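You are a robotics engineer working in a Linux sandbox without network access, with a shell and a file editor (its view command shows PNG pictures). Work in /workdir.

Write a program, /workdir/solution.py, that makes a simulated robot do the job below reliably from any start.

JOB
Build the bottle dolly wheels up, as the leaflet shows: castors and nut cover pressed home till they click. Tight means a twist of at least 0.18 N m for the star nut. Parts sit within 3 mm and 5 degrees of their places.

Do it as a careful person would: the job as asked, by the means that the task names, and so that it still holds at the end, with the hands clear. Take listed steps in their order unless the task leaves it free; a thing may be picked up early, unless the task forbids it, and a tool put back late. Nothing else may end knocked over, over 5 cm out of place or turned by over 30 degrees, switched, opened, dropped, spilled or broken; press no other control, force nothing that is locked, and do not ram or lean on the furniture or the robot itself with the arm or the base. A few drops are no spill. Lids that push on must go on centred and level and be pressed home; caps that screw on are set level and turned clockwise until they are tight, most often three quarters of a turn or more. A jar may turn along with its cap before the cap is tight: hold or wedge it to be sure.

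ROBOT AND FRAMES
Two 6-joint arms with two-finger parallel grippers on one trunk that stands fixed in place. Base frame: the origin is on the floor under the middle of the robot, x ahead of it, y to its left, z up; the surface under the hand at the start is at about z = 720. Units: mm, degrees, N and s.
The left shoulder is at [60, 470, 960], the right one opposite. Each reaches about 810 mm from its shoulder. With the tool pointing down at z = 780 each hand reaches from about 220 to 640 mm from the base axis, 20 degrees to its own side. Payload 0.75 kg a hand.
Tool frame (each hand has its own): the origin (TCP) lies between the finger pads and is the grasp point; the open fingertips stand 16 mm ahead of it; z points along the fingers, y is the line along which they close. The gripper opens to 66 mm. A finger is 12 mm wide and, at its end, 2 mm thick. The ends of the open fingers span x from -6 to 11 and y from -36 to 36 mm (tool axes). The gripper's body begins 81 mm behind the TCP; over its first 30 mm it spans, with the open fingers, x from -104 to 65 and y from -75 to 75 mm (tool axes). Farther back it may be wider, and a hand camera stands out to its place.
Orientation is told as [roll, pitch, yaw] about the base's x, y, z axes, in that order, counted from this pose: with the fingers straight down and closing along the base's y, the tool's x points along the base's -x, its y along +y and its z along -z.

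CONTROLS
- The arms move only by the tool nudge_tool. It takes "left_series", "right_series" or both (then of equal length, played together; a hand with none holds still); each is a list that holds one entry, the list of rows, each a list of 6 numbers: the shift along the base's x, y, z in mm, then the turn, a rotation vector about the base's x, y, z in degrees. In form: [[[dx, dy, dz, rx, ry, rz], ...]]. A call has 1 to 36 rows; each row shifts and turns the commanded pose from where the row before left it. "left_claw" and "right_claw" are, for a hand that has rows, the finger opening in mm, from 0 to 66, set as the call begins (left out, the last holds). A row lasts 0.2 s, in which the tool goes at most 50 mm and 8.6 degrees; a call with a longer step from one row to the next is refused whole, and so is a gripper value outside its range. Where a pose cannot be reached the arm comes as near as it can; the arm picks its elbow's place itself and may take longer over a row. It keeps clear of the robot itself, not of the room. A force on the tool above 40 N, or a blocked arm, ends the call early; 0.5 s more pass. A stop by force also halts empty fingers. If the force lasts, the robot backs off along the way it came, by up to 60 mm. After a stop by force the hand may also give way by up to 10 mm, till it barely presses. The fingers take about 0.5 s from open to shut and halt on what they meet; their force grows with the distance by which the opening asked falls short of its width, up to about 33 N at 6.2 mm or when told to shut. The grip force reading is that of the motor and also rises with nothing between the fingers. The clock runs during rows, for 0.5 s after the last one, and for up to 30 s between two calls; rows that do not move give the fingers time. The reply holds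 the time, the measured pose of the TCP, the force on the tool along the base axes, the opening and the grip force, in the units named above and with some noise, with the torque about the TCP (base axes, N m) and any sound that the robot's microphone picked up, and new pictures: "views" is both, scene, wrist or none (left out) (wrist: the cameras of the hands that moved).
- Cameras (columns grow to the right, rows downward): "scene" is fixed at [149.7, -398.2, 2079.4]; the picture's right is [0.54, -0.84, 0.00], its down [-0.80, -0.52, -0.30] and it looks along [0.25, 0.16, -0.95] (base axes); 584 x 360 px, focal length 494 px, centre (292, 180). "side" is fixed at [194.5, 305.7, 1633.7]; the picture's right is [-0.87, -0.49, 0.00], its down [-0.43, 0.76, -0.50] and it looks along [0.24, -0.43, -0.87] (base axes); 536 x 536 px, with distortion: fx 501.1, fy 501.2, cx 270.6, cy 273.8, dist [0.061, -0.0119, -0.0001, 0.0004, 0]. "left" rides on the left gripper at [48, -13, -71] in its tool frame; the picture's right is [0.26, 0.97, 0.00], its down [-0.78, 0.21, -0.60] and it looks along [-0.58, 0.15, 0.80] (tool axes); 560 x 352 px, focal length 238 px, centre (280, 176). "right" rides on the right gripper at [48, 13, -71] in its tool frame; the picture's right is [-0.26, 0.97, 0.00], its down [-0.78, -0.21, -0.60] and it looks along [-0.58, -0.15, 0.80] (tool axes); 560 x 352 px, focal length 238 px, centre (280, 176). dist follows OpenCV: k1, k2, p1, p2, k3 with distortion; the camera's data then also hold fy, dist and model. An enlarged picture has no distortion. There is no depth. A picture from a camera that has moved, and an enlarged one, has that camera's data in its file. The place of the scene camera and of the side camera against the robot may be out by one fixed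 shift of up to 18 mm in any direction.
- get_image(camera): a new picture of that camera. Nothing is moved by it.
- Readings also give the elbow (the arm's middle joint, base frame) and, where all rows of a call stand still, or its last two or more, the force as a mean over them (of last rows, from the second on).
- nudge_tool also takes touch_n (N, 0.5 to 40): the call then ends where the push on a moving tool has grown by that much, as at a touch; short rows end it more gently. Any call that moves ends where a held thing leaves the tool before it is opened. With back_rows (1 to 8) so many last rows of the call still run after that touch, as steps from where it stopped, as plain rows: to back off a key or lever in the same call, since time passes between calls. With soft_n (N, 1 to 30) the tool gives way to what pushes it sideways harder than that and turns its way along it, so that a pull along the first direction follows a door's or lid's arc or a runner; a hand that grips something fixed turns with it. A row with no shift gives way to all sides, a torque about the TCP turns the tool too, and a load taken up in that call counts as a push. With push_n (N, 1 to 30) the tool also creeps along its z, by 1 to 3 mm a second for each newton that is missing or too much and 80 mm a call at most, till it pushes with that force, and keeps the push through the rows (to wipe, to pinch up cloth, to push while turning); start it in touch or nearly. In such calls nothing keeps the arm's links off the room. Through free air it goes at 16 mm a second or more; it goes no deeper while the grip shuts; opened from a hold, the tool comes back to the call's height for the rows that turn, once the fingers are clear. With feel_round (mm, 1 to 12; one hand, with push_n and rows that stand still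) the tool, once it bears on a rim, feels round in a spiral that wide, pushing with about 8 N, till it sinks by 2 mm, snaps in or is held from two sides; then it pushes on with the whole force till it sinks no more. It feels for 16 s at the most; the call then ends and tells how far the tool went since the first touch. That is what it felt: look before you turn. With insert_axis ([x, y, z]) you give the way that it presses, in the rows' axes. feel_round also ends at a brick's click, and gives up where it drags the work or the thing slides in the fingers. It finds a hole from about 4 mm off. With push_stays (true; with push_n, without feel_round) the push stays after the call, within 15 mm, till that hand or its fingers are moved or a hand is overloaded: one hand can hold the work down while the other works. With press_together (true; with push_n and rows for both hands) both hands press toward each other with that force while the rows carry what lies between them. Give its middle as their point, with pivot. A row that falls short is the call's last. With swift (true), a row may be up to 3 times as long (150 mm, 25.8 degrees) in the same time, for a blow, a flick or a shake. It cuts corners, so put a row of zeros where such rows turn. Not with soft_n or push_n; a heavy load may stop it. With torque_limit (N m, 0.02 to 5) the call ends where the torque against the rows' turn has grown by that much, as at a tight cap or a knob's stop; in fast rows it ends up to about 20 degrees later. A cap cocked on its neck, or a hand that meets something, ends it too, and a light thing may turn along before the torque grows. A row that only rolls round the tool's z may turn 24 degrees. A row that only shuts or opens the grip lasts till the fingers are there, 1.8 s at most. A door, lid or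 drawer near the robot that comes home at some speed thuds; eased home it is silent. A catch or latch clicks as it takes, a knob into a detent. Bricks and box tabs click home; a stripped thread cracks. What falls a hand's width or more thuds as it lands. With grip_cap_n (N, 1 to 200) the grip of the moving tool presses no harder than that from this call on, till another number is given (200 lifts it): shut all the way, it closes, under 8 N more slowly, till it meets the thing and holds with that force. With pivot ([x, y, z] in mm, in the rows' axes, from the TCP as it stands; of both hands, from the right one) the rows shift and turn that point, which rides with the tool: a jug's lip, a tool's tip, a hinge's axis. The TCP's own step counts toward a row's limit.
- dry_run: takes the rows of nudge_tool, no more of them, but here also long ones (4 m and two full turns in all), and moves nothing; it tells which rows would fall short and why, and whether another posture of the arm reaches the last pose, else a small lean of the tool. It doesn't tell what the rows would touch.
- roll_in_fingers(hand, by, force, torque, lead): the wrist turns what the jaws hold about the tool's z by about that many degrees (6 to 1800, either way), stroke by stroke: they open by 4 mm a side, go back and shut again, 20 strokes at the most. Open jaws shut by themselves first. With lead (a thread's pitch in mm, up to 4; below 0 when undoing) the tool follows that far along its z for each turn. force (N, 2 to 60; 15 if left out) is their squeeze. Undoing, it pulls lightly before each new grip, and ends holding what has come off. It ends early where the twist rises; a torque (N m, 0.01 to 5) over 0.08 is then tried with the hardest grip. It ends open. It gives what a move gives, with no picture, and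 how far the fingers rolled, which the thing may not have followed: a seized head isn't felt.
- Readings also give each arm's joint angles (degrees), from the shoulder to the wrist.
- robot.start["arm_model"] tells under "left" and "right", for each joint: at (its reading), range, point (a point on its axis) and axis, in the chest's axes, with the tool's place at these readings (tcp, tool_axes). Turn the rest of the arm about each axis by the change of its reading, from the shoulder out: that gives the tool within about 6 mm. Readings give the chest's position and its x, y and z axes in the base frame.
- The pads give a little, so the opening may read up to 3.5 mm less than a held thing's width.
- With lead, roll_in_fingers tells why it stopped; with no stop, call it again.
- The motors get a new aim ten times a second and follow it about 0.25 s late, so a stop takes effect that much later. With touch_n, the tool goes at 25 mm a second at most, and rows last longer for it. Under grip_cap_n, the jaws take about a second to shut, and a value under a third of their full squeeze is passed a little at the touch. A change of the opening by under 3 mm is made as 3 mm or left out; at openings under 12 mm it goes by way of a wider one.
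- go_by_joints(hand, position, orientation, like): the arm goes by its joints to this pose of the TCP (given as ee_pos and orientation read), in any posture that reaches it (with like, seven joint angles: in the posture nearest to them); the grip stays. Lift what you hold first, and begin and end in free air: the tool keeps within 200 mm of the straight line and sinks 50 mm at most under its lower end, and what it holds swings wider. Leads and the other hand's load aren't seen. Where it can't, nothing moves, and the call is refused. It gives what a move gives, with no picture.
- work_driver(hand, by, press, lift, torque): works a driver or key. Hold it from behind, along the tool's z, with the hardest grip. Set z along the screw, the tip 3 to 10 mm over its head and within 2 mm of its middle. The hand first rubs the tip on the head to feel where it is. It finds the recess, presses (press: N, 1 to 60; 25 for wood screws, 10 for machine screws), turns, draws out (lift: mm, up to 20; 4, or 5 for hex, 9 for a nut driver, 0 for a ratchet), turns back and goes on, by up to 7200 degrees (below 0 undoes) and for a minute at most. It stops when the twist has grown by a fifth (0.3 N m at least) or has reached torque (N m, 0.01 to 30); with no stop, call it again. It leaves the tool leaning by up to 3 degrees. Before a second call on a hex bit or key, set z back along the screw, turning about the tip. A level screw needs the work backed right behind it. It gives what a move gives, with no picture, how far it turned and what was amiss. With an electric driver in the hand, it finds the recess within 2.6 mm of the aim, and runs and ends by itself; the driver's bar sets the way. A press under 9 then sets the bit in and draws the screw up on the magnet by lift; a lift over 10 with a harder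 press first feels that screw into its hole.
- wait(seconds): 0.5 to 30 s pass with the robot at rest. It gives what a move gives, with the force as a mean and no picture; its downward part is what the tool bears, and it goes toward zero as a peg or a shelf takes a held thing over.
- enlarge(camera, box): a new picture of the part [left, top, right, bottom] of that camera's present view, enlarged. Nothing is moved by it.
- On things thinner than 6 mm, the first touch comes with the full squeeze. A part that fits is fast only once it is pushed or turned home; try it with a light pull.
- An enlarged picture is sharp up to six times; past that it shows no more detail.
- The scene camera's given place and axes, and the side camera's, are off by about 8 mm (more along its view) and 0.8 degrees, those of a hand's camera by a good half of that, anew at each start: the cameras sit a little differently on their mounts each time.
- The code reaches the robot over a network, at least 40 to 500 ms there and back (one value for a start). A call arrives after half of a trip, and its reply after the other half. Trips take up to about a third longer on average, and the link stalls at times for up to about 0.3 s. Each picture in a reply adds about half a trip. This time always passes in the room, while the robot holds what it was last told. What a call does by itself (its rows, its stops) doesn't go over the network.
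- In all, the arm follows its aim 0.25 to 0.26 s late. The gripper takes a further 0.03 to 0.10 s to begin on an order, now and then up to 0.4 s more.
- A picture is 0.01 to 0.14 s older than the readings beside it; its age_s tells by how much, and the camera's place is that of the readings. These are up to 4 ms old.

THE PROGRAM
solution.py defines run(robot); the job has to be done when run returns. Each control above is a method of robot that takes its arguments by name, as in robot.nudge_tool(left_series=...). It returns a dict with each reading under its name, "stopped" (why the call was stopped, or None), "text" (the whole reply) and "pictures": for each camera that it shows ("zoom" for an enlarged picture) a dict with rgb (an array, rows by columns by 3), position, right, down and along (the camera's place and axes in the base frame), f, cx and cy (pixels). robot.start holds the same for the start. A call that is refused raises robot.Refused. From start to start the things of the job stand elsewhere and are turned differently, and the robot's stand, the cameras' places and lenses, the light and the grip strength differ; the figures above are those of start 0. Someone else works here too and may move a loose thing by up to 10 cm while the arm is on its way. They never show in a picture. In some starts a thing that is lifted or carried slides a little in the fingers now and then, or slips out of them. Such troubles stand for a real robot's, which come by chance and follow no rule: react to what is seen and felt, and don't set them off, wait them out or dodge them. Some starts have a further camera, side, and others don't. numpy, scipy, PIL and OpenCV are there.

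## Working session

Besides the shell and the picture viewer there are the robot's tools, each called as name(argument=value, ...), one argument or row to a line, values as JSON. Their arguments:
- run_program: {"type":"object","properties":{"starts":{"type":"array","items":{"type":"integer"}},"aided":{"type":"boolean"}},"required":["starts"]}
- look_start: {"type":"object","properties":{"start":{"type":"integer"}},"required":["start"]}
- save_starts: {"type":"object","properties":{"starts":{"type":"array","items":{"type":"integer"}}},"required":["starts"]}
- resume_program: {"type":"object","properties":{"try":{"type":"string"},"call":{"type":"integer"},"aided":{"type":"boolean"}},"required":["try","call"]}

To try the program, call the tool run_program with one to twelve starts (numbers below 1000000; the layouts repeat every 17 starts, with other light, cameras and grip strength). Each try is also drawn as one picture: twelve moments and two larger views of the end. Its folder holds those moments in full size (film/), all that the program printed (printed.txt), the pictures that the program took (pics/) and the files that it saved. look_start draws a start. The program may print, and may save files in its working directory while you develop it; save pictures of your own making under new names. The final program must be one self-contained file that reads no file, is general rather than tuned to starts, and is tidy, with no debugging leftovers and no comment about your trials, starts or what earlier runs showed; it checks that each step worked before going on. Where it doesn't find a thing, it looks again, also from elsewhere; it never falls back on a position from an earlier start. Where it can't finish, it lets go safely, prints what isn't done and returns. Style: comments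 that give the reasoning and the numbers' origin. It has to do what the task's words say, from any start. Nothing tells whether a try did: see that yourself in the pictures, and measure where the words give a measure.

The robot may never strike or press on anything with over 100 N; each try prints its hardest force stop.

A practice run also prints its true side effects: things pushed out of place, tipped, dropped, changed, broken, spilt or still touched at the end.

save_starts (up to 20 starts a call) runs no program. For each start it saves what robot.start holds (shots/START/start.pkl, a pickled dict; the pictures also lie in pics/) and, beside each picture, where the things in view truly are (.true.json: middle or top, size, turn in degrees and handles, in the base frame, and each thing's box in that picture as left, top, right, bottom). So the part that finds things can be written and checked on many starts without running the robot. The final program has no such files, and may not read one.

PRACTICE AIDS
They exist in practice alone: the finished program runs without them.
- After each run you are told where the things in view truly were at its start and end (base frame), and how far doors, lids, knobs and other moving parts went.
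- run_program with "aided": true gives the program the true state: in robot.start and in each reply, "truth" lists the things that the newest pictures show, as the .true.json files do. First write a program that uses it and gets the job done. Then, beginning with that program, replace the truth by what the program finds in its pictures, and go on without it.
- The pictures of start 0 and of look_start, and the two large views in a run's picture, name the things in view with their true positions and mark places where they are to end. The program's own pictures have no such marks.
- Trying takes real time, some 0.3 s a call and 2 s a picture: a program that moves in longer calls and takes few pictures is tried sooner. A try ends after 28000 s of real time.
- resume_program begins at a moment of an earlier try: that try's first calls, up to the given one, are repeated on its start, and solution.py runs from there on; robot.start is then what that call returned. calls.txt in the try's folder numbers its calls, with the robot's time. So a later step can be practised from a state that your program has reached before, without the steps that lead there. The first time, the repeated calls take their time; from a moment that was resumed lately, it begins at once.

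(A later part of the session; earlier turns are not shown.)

```bash
cd /workdir; cat src/k_job.py
```

```text
# ---------------------------------------------------------------------------------------------
# The job, in the leaflet's order. Each step starts from whatever state it finds, so that it can
# simply be called again after a setback.
# ---------------------------------------------------------------------------------------------

PARTS = {ARM: 5, PLATE: 1, NUT: 1, COVER: 1, CASTOR: 5}
PITCH = 2.5  # of the stud's thread, as measured
TIGHT = 0.27  # N m: half as much again as the task asks, for the error of the reading


class Job(Builder):
    def __init__(self, robot):
        super().__init__(robot)
        # An arm enters between the hub's wedges, whose tops are 21.4 above the slot's floor; it may
        # hang 2.5 lower than it seems. The nut sinks by only 1.5 before its thread holds it up, so it
        # has to be well centred instead.
        self.seats = [Seat(ARM, self.hub, pose(axes=rz(72 * k)) @ pose([ARM_RADIUS, 0, 0]), 24, 16.5,
                           point=(-46.2, 0, 5.2), give=0.7) for k in range(5)]
        self.seats += [Seat(PLATE, self.hub, pose(DECK * UP), 24, 19.8),
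                       Seat(NUT, self.hub, pose((DECK + 15) * UP), 9, 10, slack=1.7)]
        self.vacated = []  # places in the tray that arms have left

    def free(self, kind):
        return [seat for seat in self.seats if seat.kind is kind and not seat.part]

    def take_stock(self):
        """Finds the castor tray with its parts, and the arm tray. The arms wait for the left hand."""
        self.search(RACK, 1, [(430, -380, 170)])
        self.search(TRAY, 1, [(430, 230, 170)])
        rack = self.all(RACK)[0]
        for kind in (PLATE, NUT, COVER):
            self.search(kind, 1, [(*rack.centre[:2], 140)])
        # Fallen castors have rolled round the block.
        self.search(CASTOR, 5, [(*place(rack.pose, (x, y, 0))[:2], 115) for x in (160, -60) for y in (110, -110)])
        # The leaflet stands behind the castor tray and whatever lies beyond it.
        far = max(place(inv(rack.pose) @ t.pose, t.shape.hull)[:, 0].max() for t in [rack] + self.all(CASTOR))
        self.wall, self.floor = rack.pose @ pose([far + 12, 60, 0]), TABLE

    def find_again(self, thing):
        """Finds a thing that was dropped or moved. Someone else moves a thing by 10 cm at the most."""
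        near = [(*thing.centre[:2], 130)]
        if thing is self.dolly:
            others = [t for t in self.things if t is not thing]
            self.things = list(others)
            try:
                self.search(thing.kind, 1, near)
                thing.pose = thing.kind.nearest_twin(self.things[-1].pose, thing.pose)
            finally:
                self.things = others + [thing]
            return
        hand = min((h for h in (self.left, self.right) if not h.load), key=lambda h: np.linalg.norm(h.tool[:3, 3] - thing.centre))
        for seat in self.free(thing.kind):  # it may have fallen onto its seat
            if np.linalg.norm(self.misfit(thing, seat)[:2]) < 12:
                thing.pose = self.target(seat, thing.pose)
                thing.stray = True
                if self.inspect(hand, thing, thorough=True):
                    return
        if thing in self.things:
            self.things.remove(thing)
        known = self.all(thing.kind)
        self.search(thing.kind, PARTS[thing.kind] - len(self.mounted(thing.kind)), near)
        for found in self.all(thing.kind):
            found.stray |= found not in known

    def site_hub(self, turn=None):
        """Moves the bare hub to the best spot, with this turn or with any."""
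        hand, hub, spot = self.right, self.dolly, self.best_spot()
        if turn is None and not hand.load and np.linalg.norm(spot - hub.pose[:3, 3]) < 12:
            return
        turns = range(-60, 61, 15) if turn is None else wrap(turn, 72) + np.array([0, -72, 72])
        self.move(hand, [hub], BY_STUD, [pose(spot, rz(heading(hub.pose[:3, 0]) + t)) for t in turns])
        if not self.inspect(hand, hub):
            raise Lost(hub)

    def bearing(self, hand, seat):
        """How far round the dolly a seat is from facing a hand's shoulder."""
        centre = self.dolly.pose[:3, 3]
        return wrap(heading(self.target(seat)[:3, 3] - centre) - heading(SHOULDERS[hand.side] - centre))

    def effort(self, hand, seat, grips, frame):
        """How strained a hand is at a seat when the dolly has the pose frame: with its load, or
        else with the best of these grips."""
        tools, costs = (inv(hand.hold)[None], 0) if hand.load else (grips.tools, grips.costs)
        turns = (0,) if seat.kind.repeats == 1 else np.arange(0, 360, 30)
        ends = frame @ seat.bearer.pose @ seat.at @ pose(axes=rz(turns))[:, None] @ tools
        # It is cramped by the robot's deck on the one side, and by the leaflet on the other.
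        leaflet = (inv(self.wall @ pose(axes=ry(WALL_LEAN))) @ ends)[..., 0, :] @ np.c_[PALM.hull, [1] * len(PALM.hull)].T
        cramped = (np.maximum(260 - ends[..., 0, 3], 0) + 2 * np.maximum(leaflet.max(-1) + 15, 0)) / 8
        return np.min(hand.strain(ends) + hand.strain(shifted(ends, 50 * UP)) + cramped + costs)

    def swing_dolly(self, turn):
        """Slides the dolly to its best spot and turns it by up to this much. It is taken by an arm
        or, if none is in reach, by the stud, which may slip in the fingers."""
        dolly = self.dolly
        by_arm = Grips(30, 44, [(arm.pose @ tool, cost) for arm in self.mounted(ARM)
                                for tool, cost in zip(BY_WAIST.tools, BY_WAIST.costs)])
        for grips, most in [(by_arm, 108), (by_arm, 72), (BY_STUD, 108), (by_arm, 36)]:
            if grips is BY_STUD and self.mounted(PLATE):
                continue
            goal = pose(self.best_spot(), rz(np.clip(turn, -most, most)) @ dolly.pose[:3, :3])
            choices = [(self.choose(hand, dolly, grips, [goal]), hand) for hand in (self.left, self.right) if not hand.load]
            for _, hand in sorted((c for c in choices if c[0]), key=lambda c: c[0][0]):
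                self.park(self.other(hand))
                self.grasp(hand, [dolly], grips, [goal])
                hand.load = None
                self.slide(hand, goal, 2 if grips is BY_STUD else -2)
                self.let_go(hand)
                if not self.inspect(hand, dolly):
                    raise Lost(dolly)
                return
        raise Setback('the dolly cannot be turned')

    def offer(self, hand, kind, grips):
        """The free seat that a hand can best fill. The dolly is moved if there is none, or if it has
        got so near to other things that an arm might come to lie on them."""
        seats = self.free(kind)
        for seat in seats:
            if any(self.engaged(thing, seat) for thing in self.all(kind)):
                return seat
        for attempt in range(5):
            efforts = [self.effort(hand, seat, grips, self.dolly.pose) for seat in seats]
            spot, axes = self.best_spot(), self.dolly.pose[:3, :3]
            least, turn = min((abs(turn) / 150 + self.effort(hand, seat, grips, pose(spot, rz(turn) @ axes)), turn)
                              for turn in range(-180, 180, 6) for seat in seats)
            crowded = kind is ARM and self.leeway(self.dolly.pose[:3, 3]) < min(self.leeway(spot), 10) - 6
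            if min(efforts) < max(1.4, least + 0.5) and (attempt or not crowded):
                return seats[np.argmin(efforts + np.abs([self.bearing(hand, seat) for seat in seats]) / 1000)]
            if self.mounted(ARM):
                self.swing_dolly(turn)
            else:
                self.site_hub(turn)
        raise Setback(f'no seat for the {kind.name} is in reach')

    def fetch(self, hand, seat, grips, things=None):
        """Gets a part for a seat into the fingers. One that is part way onto its seat is taken
        where it is."""
        if not hand.load:
            self.park(self.other(hand))
            things = [t for t in self.all(seat.kind) if self.engaged(t, seat)] or things or self.all(seat.kind)
            turns = (0,) if seat.kind.repeats == 1 else range(0, 360, 30)
            self.grasp(hand, things, grips, [self.target(seat) @ pose(axes=rz(turn)) for turn in turns])
            if not self.engaged(hand.load, seat):
                self.vacated += [hand.load.pose] * (seat.kind is ARM)
                self.lift(hand)

    def bring_nearer(self, hand):
        """Moves an arm that is too far off for a proper grip to a place that another has left."""
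        places = [where for where in self.vacated if self.vacant(ARM.shape, where, hand.load)]
        if not places:
            raise Setback('no arm is in reach')
        self.move(hand, self.all(ARM), ANYHOW, places[:2])

    def lay_arm(self):
        """Lays an arm on its peg, and with it turns the hub so that the next slot is in reach."""
        hand = self.left
        if hand.load and hand.grips is ANYHOW:
            self.bring_nearer(hand)
        seat = self.offer(hand, ARM, BY_SIDES)
        try:
            self.fetch(hand, seat, BY_SIDES)
        except NoGrip:
            self.bring_nearer(hand)
            self.fetch(hand, seat, BY_SIDES)
        arm, seat = hand.load, self.offer(hand, ARM, BY_SIDES)
        self.insert(hand, seat, self.target(seat), short=1.5)
        self.lower(hand, seat)
        turns = [self.bearing(hand, other) for other in self.free(ARM) if other is not seat]
        turn = min(turns, key=abs) if turns else 0
        spot, grip = self.best_spot(), inv(self.dolly.pose) @ hand.tool
        goals = [pose(spot, rz(np.clip(turn, -rest, rest) - turn) @ self.dolly.pose[:3, :3]) for rest in range(36, 110, 6)]
        for goal in [goal for goal in goals if hand.strain(goal @ grip) < 1.5][:1]:
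            self.slide(hand, goal)
        self.let_go(hand)
        self.confirm(hand, arm, seat)
        self.seats.append(Seat(CASTOR, seat.part, pose([SOCKET_X, 0, DECK - STEM]), STEM + 2, STEM - 4.5, 6.5))

    def lay_plate(self):
        hand = self.right
        seat = self.offer(hand, PLATE, BY_BOSS)
        if not hand.load:
            # The plate will hide the hub, which is then known only by the arms. These have shifted on
            # their pegs as the dolly was turned.
            self.park(self.left)
            self.survey(hand)
        self.fetch(hand, seat, BY_BOSS)
        plate = hand.load
        self.insert(hand, seat, self.handiest(hand, seat))
        self.lower(hand, seat)
        self.let_go(hand)
        self.confirm(hand, plate, seat)

    def twist(self, hand, seat, span, push):
        """Turns the held nut clockwise by up to span, and returns whether it got tight. The hand
        bears down, so that friction holds the dolly; that gives some 0.5 N m before the dolly turns
        along, and so spares the thread. A nut that runs free reads up to 0.15 N m, the wrist's friction."""
        axis, tool, angle, torques = self.target(seat)[:3, 3], hand.tool, 0, [0.15]
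        while angle < span:
            excess = torques[-1] - min(np.median(torques), 0.2)
            angles = np.linspace(angle, min(angle + (12 if excess > 0.12 else 40), span), 6)
            path = [shifted(turned(tool, -a * UP, axis), -PITCH * a / 360 * UP) for a in angles]
            hand.check(hand.press(path, push + 8 * (excess > 0.12), pace=20))
            angle, torques = angles[-1], torques + [hand.moment[2]]
            if max(min(torques[-2:]), torques[-1] - 0.2) - min(np.median(torques), 0.2) > TIGHT:
                return True
        return False

    def screw_nut(self):
        hand, (nut,) = self.right, self.all(NUT)
        seat = self.offer(hand, NUT, UPRIGHT)
        if not self.engaged(nut, seat):
            # A nut that lay near the robot is held aslant. Its thread is only started that way.
            self.fetch(hand, seat, BY_FLANGE)
            self.insert(hand, seat, self.handiest(hand, seat, -140))
            self.twist(hand, seat, 60, 9)
        for _ in range(7):  # it takes three turns, and the wrist makes nearly one at a time
            if hand.load:
                self.let_go(hand, 25)
            rolls = hand.joints(nut.pose @ UPRIGHT.tools)[:, 5]
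            wound_back = UPRIGHT.only(zip(UPRIGHT.tools, np.abs(rolls + 155) / 20))
            self.grasp(hand, [nut], wound_back)
            self.measure_hold(hand)
            if not self.sight(hand, seat) or np.linalg.norm(self.misfit(nut, seat)[:2]) > 4:
                raise Setback('the star nut is not on the stud')
            if self.twist(hand, seat, 160 - hand.q[5], 16):
                self.let_go(hand)
                self.confirm(hand, nut, seat)
                self.seats.append(Seat(COVER, seat.part, pose(14.5 * UP), 6.5, 4.3, slack=2.5))
                return
        raise Setback('the star nut does not get tight')

    def snap_in(self, hand, seat):
        """Puts the load on its seat and presses it home: in the fingers or, if it slides in them, from
        above. The click tells that it is home."""
        part, tips = hand.load, ON_TOP[seat.kind]
        self.insert(hand, seat, self.handiest(hand, seat))
        self.bear_on(hand, seat, inv(hand.hold))
        if not hand.clicked:
            hand.relax()
            self.measure_hold(hand)
            if not self.sight(hand, seat) or np.linalg.norm(self.misfit(part, seat)[:2]) > max(seat.slack, 5):
                self.lift(hand, 25)
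                raise Setback(f'the {part.kind.name} has missed its seat')
            self.let_go(hand)
            part.pose = shifted(self.target(seat, part.pose), seat.entered / 2 * UP)
            if not self.inspect(hand, part) or not self.sight(hand, seat):
                raise Lost(part)
            choice = self.engaged(part, seat) and self.choose(hand, part, tips)
            if choice:
                self.reach_for(hand, part, tips, choice[1])
                hand.shift(-TIP_GAP * UP, pace=2.5)
                self.bear_on(hand, seat, backed(choice[1], -TIP_GAP))
        if hand.clicked:
            self.count_in(part, seat, self.target(seat, part.pose))
        self.let_go(hand)
        if not seat.part:
            raise Setback(f'the {part.kind.name} does not click')

    def fit_cover(self):
        hand = self.right
        seat = self.offer(hand, COVER, UPRIGHT)
        try:
            self.fetch(hand, seat, BY_RIM)
        except NoGrip:
            self.drag(hand, *self.all(COVER), BY_RIM)
            self.fetch(hand, seat, BY_RIM)
        self.snap_in(hand, seat)

    def clearings(self, castor):
        """Poses for a castor in the open: on the block or in the other half of its tray, whichever is
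        handier. It can rest on an ear, on its back, or on its wheel and stem; the two nearest of these
        attitudes are offered."""
        spots = np.vstack([box((-50, -75, -100), (-45, 0, 45), (TRAY_FLOOR,)), box((72,), (-45, 0, 45), (24,))])
        costs, spots = np.abs(spots[:, 1]) / 5, place(self.all(RACK)[0].pose, spots)
        costs += np.abs(spots[:, 0] - 390) / 2
        for other in self.all(CASTOR):
            costs += (other is not castor) * 3 * np.maximum(95 - np.linalg.norm(spots - other.centre, axis=1), 0)
        spot = spots[np.argmin(costs)]
        rests = sorted((rx(90), rx(-90), ry(-94), ry(65)), key=lambda rest: -rest[2] @ castor.pose[2, :3])
        return [pose(spot - [*(axes @ castor.shape.centre)[:2], (castor.shape.hull @ axes[2]).min()], axes)
                for axes in yawed(30, rests[:2])]

    def next_castor(self):
        """The castor that is the least trouble, the hand that picks it up, and its grips. One that
        lies is taken by its stem and passed to the other hand; if its stem is hard to get at, it is
        first moved into the open."""
        options = []
        for hand, castor in itertools.product((self.left, self.right), self.all(CASTOR)):
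            begun = [seat for seat in self.free(CASTOR) if self.engaged(castor, seat)]
            for grips, trouble in [(BY_EARS, 0), (BY_STEM, 6)] + [(grips, 11) for grips in ROUGH]:
                if trouble - 100 * len(begun) < min((option[0] for option in options), default=np.inf):
                    choice = self.choose(hand, castor, grips, self.clearings(castor) if grips in ROUGH else None)
                    if choice:
                        options.append((choice[0] + trouble - 100 * len(begun), castor, hand, grips))
        if not options:
            raise NoGrip('no castor can be gripped as it lies')
        return min(options, key=lambda option: option[0])[1:]

    def fit_castor(self):
        holder = next((hand for hand in (self.left, self.right) if hand.load), None)
        castor, hand, grips = (holder.load, holder, holder.grips) if holder else self.next_castor()
        if grips in ROUGH:
            self.move(hand, [castor], grips, self.clearings(castor))
            grips = BY_STEM
        fitter = hand if grips is BY_EARS else self.other(hand)
        seat = self.offer(fitter, CASTOR, self.usable(hand, castor, grips) if grips is BY_EARS and not holder else BY_EARS)
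        if grips is BY_STEM:
            if not hand.load:
                self.park(fitter)
                self.grasp(hand, [castor], BY_STEM)
                self.lift(hand)
            self.hand_over(hand, BY_EARS, self.target(seat))
        self.fetch(fitter, seat, BY_EARS, [castor])
        self.snap_in(fitter, self.offer(fitter, CASTOR, BY_EARS))

    def handiest(self, hand, seat, roll=0):
        """A seat's pose; for a round part, turned so that the wrist is nearest to a roll."""
        targets = self.target(seat) @ pose(axes=rz((0,) if seat.kind.repeats == 1 else np.arange(0, 360, 5)))
        tools = targets @ inv(hand.hold)
        return targets[np.argmin(hand.strain(tools) + np.abs(hand.joints(tools)[:, 5] - roll) / 100)]

    def persist(self, step, *arguments):
        """Tries a step till it works, finding again whatever gets lost on the way. A load with which
        it has failed twice is put down, to be taken afresh."""
        lost, failures = [], 0
        for attempts_left in range(9, -1, -1):
            try:
                while lost:
                    self.find_again(lost[-1])
                    lost.pop()
                if failures == 2:
                    failures = 0
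                    self.withdraw(self.left if self.left.load else self.right)
                return step(*arguments)
            except (Setback, self.robot.Refused) as setback:
                if not attempts_left:
                    raise
                if not isinstance(setback, Lost):
                    failures = failures + 1 if self.left.load or self.right.load else 0
                elif setback.thing not in lost:
                    lost.append(setback.thing)

    def add(self, kind, count):
        """Fits one more part of a kind, unless so many are on already."""
        steps = {ARM: self.lay_arm, PLATE: self.lay_plate, NUT: self.screw_nut, COVER: self.fit_cover,
                 CASTOR: self.fit_castor}
        if len(self.mounted(kind)) < count:
            steps[kind]()

    def work(self):
        self.persist(self.calibrate, self.right)
        self.persist(self.take_stock)
        self.persist(self.site_hub)
        self.persist(self.calibrate, self.left)
        self.persist(self.search, ARM, 5, [(*self.all(TRAY)[0].centre[:2], 140)])
        for kind, count in PARTS.items():
            for k in range(count):
                self.persist(self.add, kind, k + 1)

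    def withdraw(self, hand):
        """Leaves a load on its seat or in a tray, and takes the hand out of the way."""
        thing = hand.load
        if thing and any(self.engaged(thing, seat) for seat in self.free(thing.kind)):
            self.let_go(hand)
        elif thing:
            trays = [] if thing is self.dolly else self.all(TRAY) + self.all(RACK)
            spots = [place(tray.pose, box((-90, -45), (-45, 0, 45), (TRAY_FLOOR,))) for tray in trays]
            if thing.kind is not CASTOR:  # which came out of a hole, or would topple off the block
                spots.append([*thing.source[:2, 3], place(thing.source, thing.shape.hull)[:, 2].min()])
            turns = yawed(30, [rot(swing(hand.tool[:3, 2], -UP)) @ thing.pose[:3, :3]]) + [thing.source[:3, :3]]
            targets = [pose(spot - [0, 0, (thing.shape.hull @ axes[2]).min()], axes) for spot in np.vstack(spots) for axes in turns]
            self.put_down(hand, [where for where in targets if self.vacant(thing.shape, where, thing)])
        self.park(hand)


def run(robot):
    job = Job(robot)
    try:
        job.work()
    except (Setback, robot.Refused) as setback:
        print('Cannot finish:', setback)
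    for hand in (job.left, job.right):
        try:
            job.withdraw(hand)
        except (Setback, robot.Refused) as setback:
            print(f'The {hand.side} hand stays where it is:', setback)
    missing = [f'{count - len(job.mounted(kind))} x {kind.name}' for kind, count in PARTS.items()
               if len(job.mounted(kind)) < count]
    print('Not fitted: ' + ', '.join(missing) if missing else 'The dolly is built.')
```

```bash
cd /workdir; cat src/e_hand.py; cat dev/hooks.py; cat dev/x_res.py; cat dev/lg.sh
```

```text
# ---------------------------------------------------------------------------------------------
# The arms. Link lengths and joint ranges are those of robot.start["arm_model"].
# ---------------------------------------------------------------------------------------------

SHOULDERS = {'left': np.array([60.0, 470.0, 960.0]), 'right': np.array([60.0, -470.0, 960.0])}
LENSES = {'left': np.array([48.1, -12.7, -71.0]), 'right': np.array([48.1, 12.7, -71.0])}  # in the tool's frame
UPPER_ARM, FOREARM_LENGTH, HAND_LENGTH = np.array([60.0, 0.0, 300.0]), 300.0, 199.7
# The ranges less a margin, which also keeps the elbow and the wrist from standing straight.
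LOWEST, HIGHEST = np.array([-120, -45, 26, -150, 14, -171]), np.array([120, 67, 150, 150, 120, 171])
# How far each joint trails its aim because of friction, as measured in free air.
PLAY = np.array([0.22, 0.6, 0.45, 0.14, 0.12, 0.3])
STIFFNESS = np.array([60, 265, 227, 10, 37, 10])  # N m per radian


class Setback(Exception):
    """A step did not work; it may be worth another attempt."""


class NoGrip(Setback):
    """A hand cannot get at a thing as it lies."""


class Lost(Setback):
    """A thing has left the fingers, or is not to be seen near its last place."""

    def __init__(self, thing):
        super().__init__(f'lost track of the {thing.kind.name}')
        self.thing = thing


def forearm(side, q):
    """The forearm's pose, with its origin at the wrist."""
    upper = rz(q[..., 0]) @ ry(q[..., 1])
    lower = upper @ ry(q[..., 2])
    return pose(SHOULDERS[side] + upper @ UPPER_ARM + lower[..., 2] * FOREARM_LENGTH, lower)


def forward(side, q):
    wrist = pose(axes=rz(q[..., 3]) @ ry(q[..., 4]) @ rz(q[..., 5]))
    return forearm(side, q) @ wrist @ pose([0, 0, HAND_LENGTH])


def inverse(side, t):
    """The joint angles, elbow up and wrist bent down, for tool poses. Where a pose is too far,
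    the elbow comes out straight, which is outside its range."""
    w = t[..., :3, 3] - t[..., :3, 2] * HAND_LENGTH - SHOULDERS[side]
    upper, kink = np.linalg.norm(UPPER_ARM), np.arctan2(UPPER_ARM[0], UPPER_ARM[2])
    cosine = (np.sum(w * w, -1) - upper ** 2 - FOREARM_LENGTH ** 2) / (2 * upper * FOREARM_LENGTH)
    bend = np.arccos(np.clip(cosine, -1, 1))
    pitch = (np.arctan2(np.hypot(w[..., 0], w[..., 1]), w[..., 2])
             - np.arctan2(FOREARM_LENGTH * np.sin(bend), upper + FOREARM_LENGTH * np.cos(bend)))
    a, b, c = heading(w), np.degrees(pitch - kink), np.degrees(bend + kink)
    m = np.swapaxes(rz(a) @ ry(b + c), -1, -2) @ t[..., :3, :3]
    return np.stack([a, b, c, heading(m[..., 2]), np.degrees(np.arccos(np.clip(m[..., 2, 2], -1, 1))),
                     heading(m[..., 2, :] * [-1, 1, 1])], -1)


def sag(q):
    """How far its own weight bends the shoulder and the elbow, as measured in free air."""
    upper, lower = np.sin(np.radians([q[1] + 11, q[1] + q[2]]))
    return np.array([0, 0.9 * upper + 0.42 * lower, 0.47 * lower, 0, 0, 0])


def bend(side, q, force):
    """How far beyond a posture the joints must aim for the tool to push with a force there."""
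    levers = (forward(side, q + 0.01 * np.eye(6)) - forward(side, q))[:, :3, 3] / np.radians(0.01)
    return np.degrees(levers @ force / 1000 / STIFFNESS)


def strain(q):
    """A cost for postures near the ends of the joints' ranges; infinite beyond them."""
    room = np.minimum(q - LOWEST, HIGHEST - q) / [10, 8, 16, 30, 20, 12]
    return np.where((room > 0).all(-1), np.sum(np.clip(1 - room, 0, 1) ** 2, -1), np.inf)


class Hand:
    """One arm. q is what its joints read; the true angles are q + offsets, and base is a
    shift that makes it agree with the other arm. aim is the posture that its motors were last
    given, from which the next rows are counted."""

    def __init__(self, robot, side):
        self.robot, self.side = robot, side
        self.offsets, self.base, self.calibrated = np.zeros(6), np.zeros(3), False
        # The thing in the fingers, its pose in the tool's frame and its width between them; the
        # sort of grip, and the one that was meant.
        self.load, self.hold, self.girth, self.grips, self.meant = None, None, 0.0, None, None
        self.clicked = False  # whether a click was heard since it last reached for a thing
        # The readings and the camera's data tell the tool's place up to 1.2 mm apart, by a fixed bias.
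        self.lens, self.bias = dict(robot.start['pictures'][side]), np.zeros(3)
        self.take(robot.start)
        self.bias = camera_pose(self.lens)[:3, 3] - place(self.tool, LENSES[side])
        self.take(robot.start)
        self.mount = self.given_mount = inv(self.tool) @ camera_pose(self.lens)
        self.aim, self.opening = self.q - sag(self.q), self.width

    def take(self, reply):
        """Takes over the readings of a reply."""
        axes = Rotation.from_euler('xyz', reply[self.side + '_orientation'], degrees=True).as_matrix()
        self.read(pose(reply[self.side + '_ee_pos'] + self.bias, axes @ DOWN_AXES))
        self.width = reply[self.side + '_grip_width']
        self.force = np.array(reply[self.side + '_wrist_force'])
        self.moment = np.array(reply[self.side + '_moment'])
        self.stopped = reply.get('stopped')
        self.clicked |= bool(re.search('heard:.*(snap|click)', reply.get('text', '')))

    def read(self, tool):
        self.q = inverse(self.side, tool)
        if self.load:
            self.load.pose = self.tool @ self.hold

    @property
    def tool(self):
        return self.tool_at(self.q)

    def tool_at(self, q):
        return shifted(forward(self.side, q + self.offsets), self.base)

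    def joints(self, tool):
        return inverse(self.side, shifted(tool, -self.base)) - self.offsets

    def strain(self, tool):
        q = self.joints(tool)
        return np.where(q[..., 2] + self.offsets[2] > 22, strain(q), np.inf)

    def play(self, aims, rest=0, opening=None, **options):
        """Sends the motors through these aims, then holds still for some rows. Returns whether
        all rows ran."""
        poses = forward(self.side, np.array([self.aim, *aims]))
        rows = [np.round(offset(b, a, np.zeros(3)), 4).tolist() for a, b in zip(poses, poses[1:])]
        rows += [[0.0] * 6] * rest
        if opening is not None:
            self.opening = options[self.side + '_claw'] = float(np.clip(opening, 0, 66))
        for first in range(0, len(rows), 36):
            self.take(self.robot.nudge_tool(**{self.side + '_series': [rows[first:first + 36]]}, **options))
            if self.stopped:  # the robot then aims at where the hand is
                self.aim = self.q
                return False
        self.aim = np.array([self.aim, *aims])[-1]
        return True

    def in_rows(self, aims, pace):
        """These aims with as many more between them as keep the rows within pace mm, and within
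        the 8.6 degrees that a row may turn."""
        rows = [self.aim]
        for aim in aims:
            last = rows[-1]
            for count in itertools.count(1):
                part = np.linspace(last, aim, count + 1)
                poses = forward(self.side, part)
                turns = Rotation.from_matrix(poses[1:, :3, :3] @ np.swapaxes(poses[:-1, :3, :3], 1, 2))
                if (np.linalg.norm(np.diff(poses[:, :3, 3], axis=0), axis=1).max() <= pace
                        and np.degrees(turns.magnitude().max()) <= min(8.4, 2 + pace / 3)):
                    break
            rows += list(part[1:])
        return rows[1:]

    def follow(self, path, pace=45.0, rest=0, opening=None):
        """Goes through these postures in free air, aiming off by each joint's sag and play."""
        aims, last, lead = [], self.q, np.clip((self.aim + sag(self.q) - self.q) / PLAY, -1, 1)
        for q in path:
            lead = np.clip(lead + (q - last) / 0.15, -1, 1)
            aims.append(q - sag(q) + lead * PLAY)
            last = q
        self.check(self.play(self.in_rows(aims, pace), rest, opening))
        # In free air the true aim is near the reading, even where the robot could not follow a row.
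        self.aim = np.clip(self.aim, *(self.q - sag(self.q) + side * (3 * PLAY + 0.5) for side in (-1, 1)))

    def check(self, completed):
        if self.load and self.width < self.girth - 6:
            thing, self.load = self.load, None
            self.grip(self.girth + 16)
            raise Lost(thing)
        if not completed:
            raise Setback(f'the {self.side} hand was stopped: {self.stopped}')

    def straight(self, tool, step=25.0):
        """The postures along a straight line from here to a pose."""
        change = offset(tool, self.tool, np.zeros(3))
        count = int(max(np.linalg.norm(change[:3]) / step, np.linalg.norm(change[3:]) / 7)) + 1
        return [self.joints(moved(self.tool, change * k / count, np.zeros(3))) for k in range(1, count + 1)]

    def shift(self, *steps, pace=8.0, rest=1, **options):
        """Shifts the aim without turning it. Against something, each mm gives about a newton."""
        poses, at = [], forward(self.side, self.aim)
        for step in steps:
            count = int(np.linalg.norm(step) / pace) + 1
            poses += [shifted(at, np.multiply(step, k / count)) for k in range(1, count + 1)]
            at = poses[-1]
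        return self.play(inverse(self.side, np.array(poses)), rest, **options)

    def relax(self):
        """Aims at where the hand is, so that it neither pushes nor jumps when it lets go."""
        self.play(self.in_rows([self.q - sag(self.q)], 8.0), 1)

    def press(self, tools, push, pace=6.0, **options):
        """Goes through poses at which something holds the tool up, pushing down with a force.
        Aiming the tool deeper would also tilt it, as the shoulder gives more than the wrist; so
        each joint aims ahead by its own share."""
        aims = [q - sag(q) + bend(self.side, q, -push * UP) for q in self.joints(np.array(tools))]
        return self.play(self.in_rows(aims, pace), 2, **options)

    def axes_of_approach(self, tool, way):
        """Sideways, outward from the shoulder, and way itself, bent a little if that spares
        the elbow from dragging."""
        outward = unit(forearm(self.side, self.joints(tool))[:3, 3] - SHOULDERS[self.side])
        if abs(way @ outward) < 0.1:
            way = unit(way - outward * (way @ outward))
        return np.array([unit(np.cross(outward, way)), unit(outward - way * (way @ outward)), way])

    def run_up(self, aim, axes):
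        """Backs straight off and comes up to an aim. The swerve leaves the waist and the elbow free of
        tension, and the straight part takes up the shoulder's play."""
        stops = [shifted(aim, np.dot([swerve, swerve, -back], axes))
                 for back, swerve in ((22, -5), (22, -5), (16, 1.5), (12, 1.5), (8, 0), (4, 0), (0, 0))]
        here = forward(self.side, self.aim)
        clear = shifted(here, -axes[2] * np.clip(12 - axes[2] @ (aim - here)[:3, 3], 0, 12))
        aims = inverse(self.side, np.array([clear] + stops))
        self.check(self.play([*self.in_rows(aims[:2], 25.0), *aims[2:]]))

    def line_up(self, tool, way, distance, point=(0, 0, 0), within=0.5):
        """Gets ready to move a point of the tool into this pose, along way, from a distance.
        Returns the step that then remains.

        Friction lets the hand stop some mm off, and swallows small corrections or even reverses
        them. But the same run-up gives the same miss; so the hand repeats its run-up, aiming off
        by the last miss."""
        axes = self.axes_of_approach(tool, way)
        start = shifted(tool, -axes[2] * distance)
        goal = self.joints(start)
        lead = np.clip((goal - self.joints(shifted(start, -8 * axes[2]))) / PLAY, -1, 1) * PLAY
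        aim, gain = forward(self.side, goal - sag(goal) + lead), 1.0
        for attempt in range(8):
            self.run_up(aim, axes)
            miss = offset(start, self.tool, point)
            if attempt < 2 and np.linalg.norm(miss[3:]) > 0.9:  # turns go in steps of over half a degree
                aim = moved(aim, miss, point)
            elif np.all(np.abs(axes[:2] @ miss[:3]) < np.array([1, 1.8]) * within * (1 + attempt / 6)):
                break
            else:  # run-ups scatter by 0.4 mm, so later misses count for less
                aim, gain = shifted(aim, gain * miss[:3]), max(0.4, 0.6 * gain)
        if abs(axes[2] @ miss[:3]) < 1.5:  # what was learnt here also serves the next moves
            self.aim = self.aim + 0.7 * (self.q - sag(self.q) + lead - self.aim)
        return axes[2] * (axes[2] @ offset(tool, self.tool, point)[:3])

    def grip(self, opening):
        self.play([], 1, opening)

    def squared(self, hold):
        """The pads draw a part into their middle and square it to them."""
        point = self.meant[:3, 3]
        return moved(hold, offset(inv(self.meant), hold, point) * [0, 1, 0, 1, 0, 1], point)

    def fingers(self, tool=None, opening=None):
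        tool, opening = self.tool if tool is None else tool, self.width if opening is None else opening
        return [(finger, tool @ pose([0, side * opening / 2, 0])) for finger, side in zip(FINGERS, (1, -1))]

    def body(self, q):
        return [(PALM, self.tool_at(q)), (FOREARM, shifted(forearm(self.side, q + self.offsets), self.base))]

    def picture(self, points):
        """A picture from this hand's camera, enlarged about these points. Its data tell the
        present pose."""
        data = enlarged(self.robot, self.side, self.lens, self.tool @ self.mount, points)
        self.read(camera_pose(data) @ inv(self.given_mount))
        return Picture(data, self.tool @ self.mount, self.fingers())


def enlarged(robot, name, lens, camera, points):
    """The part of a camera's view that holds these points. Enlarged pictures are free of
    distortion and stay sharp up to six times."""
    size, v = np.array(lens['rgb'].shape[1::-1], float), place(inv(camera), points)
    pixels = np.clip(v[:, :2] / np.maximum(v[:, 2:], 5) * lens['f'] + [lens['cx'], lens['cy']], 0, size)
    half = size / 2 * np.clip(np.max(np.ptp(pixels, axis=0) / size), 1 / 6, 1)
    middle = np.clip((pixels.min(0) + pixels.max(0)) / 2, half, size - half)
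    reply = robot.enlarge(camera=name, box=np.r_[middle - half, middle + half].round(1).tolist())
    return dict(reply['pictures']['zoom'], white=lens.get('white'))


# ======================= dev hooks =======================
import pickle,time,os,sys
np.set_printoptions(linewidth=200,suppress=True,precision=2)
_LOG=open('dev.log','w'); _S=dict(n=0,t=0,pic=0,truth=None,keep=[])
def L(*a): print('[%d %.0f]'%(_S['n'],_S['t']),*a,file=_LOG,flush=True)
_print=print
def P(*a): _print(*a); L(*a)
class Spy:
    def __init__(s,robot): s._r=robot; s.start=robot.start; s.Refused=robot.Refused
    def __getattr__(s,name):
        f=getattr(s._r,name)
        def g(**kw):
            r=f(**kw); _S['n']+=1; _S['t']=r.get('t',_S['t']); _S['last']=r
            _S['z']=_S.get('z',0)+(name=='enlarge')
            for l in r.get('text','').split('\n'):
                if name not in('enlarge','get_image') and not l.startswith(('left','right','t:','chest')) and l.strip(): L('TEXT',l[:200])
            if name not in('enlarge','get_image'):
                side='left' if 'left_series' in kw or kw.get('hand')=='left' else 'right'
                extra={k:v for k,v in kw.items() if not k.endswith('series')}
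                rows=np.array(kw.get(side+'_series',[[[0]*6]])[0])
                L('  ',name[:5],side[0],len(rows),rows.sum(0).round(1),extra or '','->',r.get(side+'_ee_pos'),'F',r.get(side+'_wrist_force'),'M',r.get(side+'_moment'),'w',r.get(side+'_grip_width'),r.get('stopped') or '')
            return r
        return g
def draw(pic,shape,T,col=(255,0,0),im=None):
    if im is None: im=pic.rgb.copy()
    i=shape.visible_edges(place(inv(T),pic.pose[:3,3])); Q=place(T,shape.points[i])
    for u,ok in zip(pic.project(Q),pic.shows(Q)):
        if abs(u).max()<5000 and ok: cv2.circle(im,tuple(np.round(u*16).astype(int)),9,col,-1,cv2.LINE_AA,4)
    return im
def shot(pic,shape,s,tag):
    os.makedirs('fits',exist_ok=True); _S['pic']+=1
    im=draw(pic,shape,s.pose); txt='%d %s e%.2f w%.2f c%.2f s%.2f'%(_S['n'],tag,s.edges,s.weakest,s.colour,s.seen)
    cv2.putText(im,txt,(4,22),0,0.75,(0,0,0),4);cv2.putText(im,txt,(4,22),0,0.75,(255,255,0),2)
    cv2.imwrite('fits/%03d_%s.jpg'%(_S['pic'],tag.replace(' ','_')),im[...,::-1])
    L('fit#%d'%_S['pic'],tag,'e%.2f w%.2f c%.2f s%.2f'%(s.edges,s.weakest,s.colour,s.seen),place(s.pose,shape.centre).round(1),'yaw %.1f tilt %.1f'%(heading(s.pose[:3,0]),angle_between(s.pose[:3,2],UP)),'px/mm %.1f'%pic.scale(place(s.pose,shape.centre)))
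KINDS={k.name:k for k in list(globals().values()) if isinstance(k,Kind)}
def _name(shape): return next((k.name.split()[-1] for k in KINDS.values() if k.shape is shape),'dolly')
_ex=Lookout.examine
def _examine(self,picture,shape,*a,**k):
    s=_ex(self,picture,shape,*a,**k); shot(picture,shape,s,_name(shape)); return s
Lookout.examine=_examine
_pi=Picture.__init__
def _pinit(self,data,camera,blockers=()):
    _pi(self,data,camera,blockers); self.call=_S['n']
    with open('cams.pkl','ab') as f: pickle.dump((_S['n'],_S.get('z',0),camera,[(FINGERS.index(s),w) for s,w in blockers if s in FINGERS]),f)
Picture.__init__=_pinit
_ca=Calibration.add
def _cadd(self,*a):
    _ca(self,*a)
    if len(self.reads)>=9: L('cal',self.guess,'sd',np.sqrt(np.diag(self.covariance)),'misfit %.2f'%self.misfit)
Calibration.add=_cadd
class _Pk(pickle.Pickler):
    def persistent_id(s,o):
        if isinstance(o,Spy): return 'robot'
        if isinstance(o,Kind) and o.name in KINDS: return 'K'+o.name
        if isinstance(o,Shape): return next(('S'+k.name for k in KINDS.values() if k.shape is o),None)
        if isinstance(o,type) and o.__name__ in globals() and globals()[o.__name__] is o and o.__module__==Spy.__module__: return 'C'+o.__name__
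def checkpoint(job,tag):
    with open('ck_%d.pkl'%_S['n'],'wb') as f: _Pk(f).dump((job,{k:_S[k] for k in('n','t','pic')}))
    L('CHECKPOINT',tag,_S['n'])
def restore(robot,path):
    class U(pickle.Unpickler):
        def persistent_load(s,i): return robot if i=='robot' else KINDS[i[1:]] if i[0]=='K' else KINDS[i[1:]].shape if i[0]=='S' else globals()[i[1:]]
    job,st=U(open(path,'rb')).load(); _S.update(st)
    if not hasattr(job,'lens'): job.lens=dict(robot.start['pictures']['scene']) if 'scene' in robot.start.get('pictures',{}) else pickle.load(open('/workdir/shots/%s/start.pkl'%path.split('start')[1].split('/')[0],'rb'))['pictures']['scene']
    for t in job.things+job.members: t.__dict__.setdefault('failed',[]); t.__dict__.setdefault('stray',False)
    for s in job.seats: s.__dict__.setdefault('give',0.7*(s.kind is ARM))
    for h in(job.left,job.right):
        h.calibrated=True
        if h.side+'_ee_pos' in robot.start: h.take(robot.start)
    return job
def truth(robot):
    return robot.get_image(camera='scene').get('truth') or []
_tk=Builder.track
def _track(self,hand,seat):
    global fit
    f=fit
    got=[]
    def g(view,shape,*a,**k):
        s=f(view,shape,*a,**k); got.append((view,shape,s)); return s
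    fit=g
    try: r=_tk(self,hand,seat)
    finally: fit=f
    for k,(view,shape,s) in enumerate(got):
        if s is r or k==len(got)-1 and shape is not got[0][1]: shot(view,shape,s,'t_'+_name(shape)+('%d'%len(got) if len(got)>2 and s is r else ''))
    if hand.load and hand.load.kind is seat.kind: L('mis',self.misfit(hand.load,seat))
    return r
Builder.track=_track
def tr(robot,*names):
    for t in truth(robot):
        if any(n in t['name'] for n in names): L('TRUE',*[v for k,v in t.items() if k not in('box','size')])
_se=Builder.seated
def _seated(self,thing,seat):
    r=_se(self,thing,seat); L('SEATED',thing.kind.name,r,offset(thing.pose,self.target(seat,thing.pose),thing.shape.centre)); return r
Builder.seated=_seated
_en=Builder.enter
def _enter(self,hand,seat,target,aside):
    l=self.lift; got=[]
    def lf(*a): got.append(self.misfit(hand.load,seat)); l(*a)
    self.lift=lf
    try: r=_en(self,hand,seat,target,aside)
    finally: del self.lift
    L('ENTER',seat.kind.name,aside,r,got[0] if got else self.misfit(hand.load,seat)); return r
Builder.enter=_enter
_si=Setback.__init__
def _sinit(self,*a): _si(self,*a); L('SETBACK',*a)
Setback.__init__=_sinit
def trace(cls,*names):
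    for n in names:
        def w(f,n=n):
            def g(self,*a,**k):
                L('>',n,*[x.side if isinstance(x,Hand) else x.name if isinstance(x,Kind) else x.kind.name for x in a if isinstance(x,(Hand,Thing,Seat,Kind))]); r=f(self,*a,**k)
                if isinstance(r,(bool,np.bool_)): L('<',n,r)
                return r
            return g
        setattr(cls,n,w(getattr(cls,n)))
trace(Job,'grasp','take_aim','slide','let_go','put_down','confirm','find_again','swing_dolly','bring_nearer','hand_over','bear_on','move','drag','search','withdraw')
_st=Hand.line_up
def _settle(self,tool,way,d,point=(0,0,0),*a,**k):
    r=_st(self,tool,way,d,point,*a,**k); L('lined up',offset(tool,self.tool,np.array(point,float)),'step',r); return r
Hand.line_up=_settle
_sh=Hand.shift
def _shift(self,*a,**k):
    t=self.tool; r=_sh(self,*a,**k); L('shifted',offset(self.tool,t,np.zeros(3))); return r
Hand.shift=_shift
_pe=Job.persist
def _persist(self,f,*a):
    t0=time.time(); c0=time.process_time(); n=_S['n']; _pe(self,f,*a)
    if _S['n']>n:
        name=f.__name__+' '+' '.join(x.side if isinstance(x,Hand) else x.name if isinstance(x,Kind) else str(x)[:3] for x in a)
        L('STEP',name,'%.0fs cpu %.0fs'%(time.time()-t0,time.process_time()-c0)); checkpoint(self,name)
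Job.persist=_persist
def step(b,f,*a): b.persist(f,*a)
_run=run
def guarded(f,*a):
    import traceback
    try: return f(*a)
    except Exception as e:
        L('CRASH',traceback.format_exc()); _print('CRASH',repr(e)[:200],traceback.format_exc().strip().split('\n')[-3][:150])
def run(robot): guarded(_run,Spy(robot)); L('END cpu %.0f'%time.process_time())

def _res(robot):
    b=restore(robot,'/workdir/runs/048_start89/ck_145.pkl')
    r,l=b.right,b.left; hub=b.dolly.pose[:3,3]
    def c():
        if not l.load:
            if not r.load:
                b.park(l); b.grasp(r,[x for x in b.all(CASTOR) if x.tilt>45],BY_STEM); b.lift(r)
            b.hand_over(r,BY_EARS,pose(hub+[0,137,10],rz(110)))
        b.measure_hold(l)
    b.persist(c)
def run(robot): guarded(_res,Spy(robot))
#!/bin/bash
# lg.sh RUNPREFIX FROM TO [exclude-regex]
d=$(ls -d /workdir/runs/$1* | tail -1)
awk -F'[][ ]' -v a=${2:-0} -v b=${3:-99999} '$2>=a && $2<=b' $d/dev.log | sed 's/  */ /g; s/ px\/mm.*//; s/^\[\([0-9]*\) [0-9]*\]/\1/; s/nudge \(. [0-9]*\) \[[^]]*\]/\1/' | grep -Ev "${4:-shifted|t_hub|^[0-9]* . 7 }" | cut -c1-${W:-130}
```

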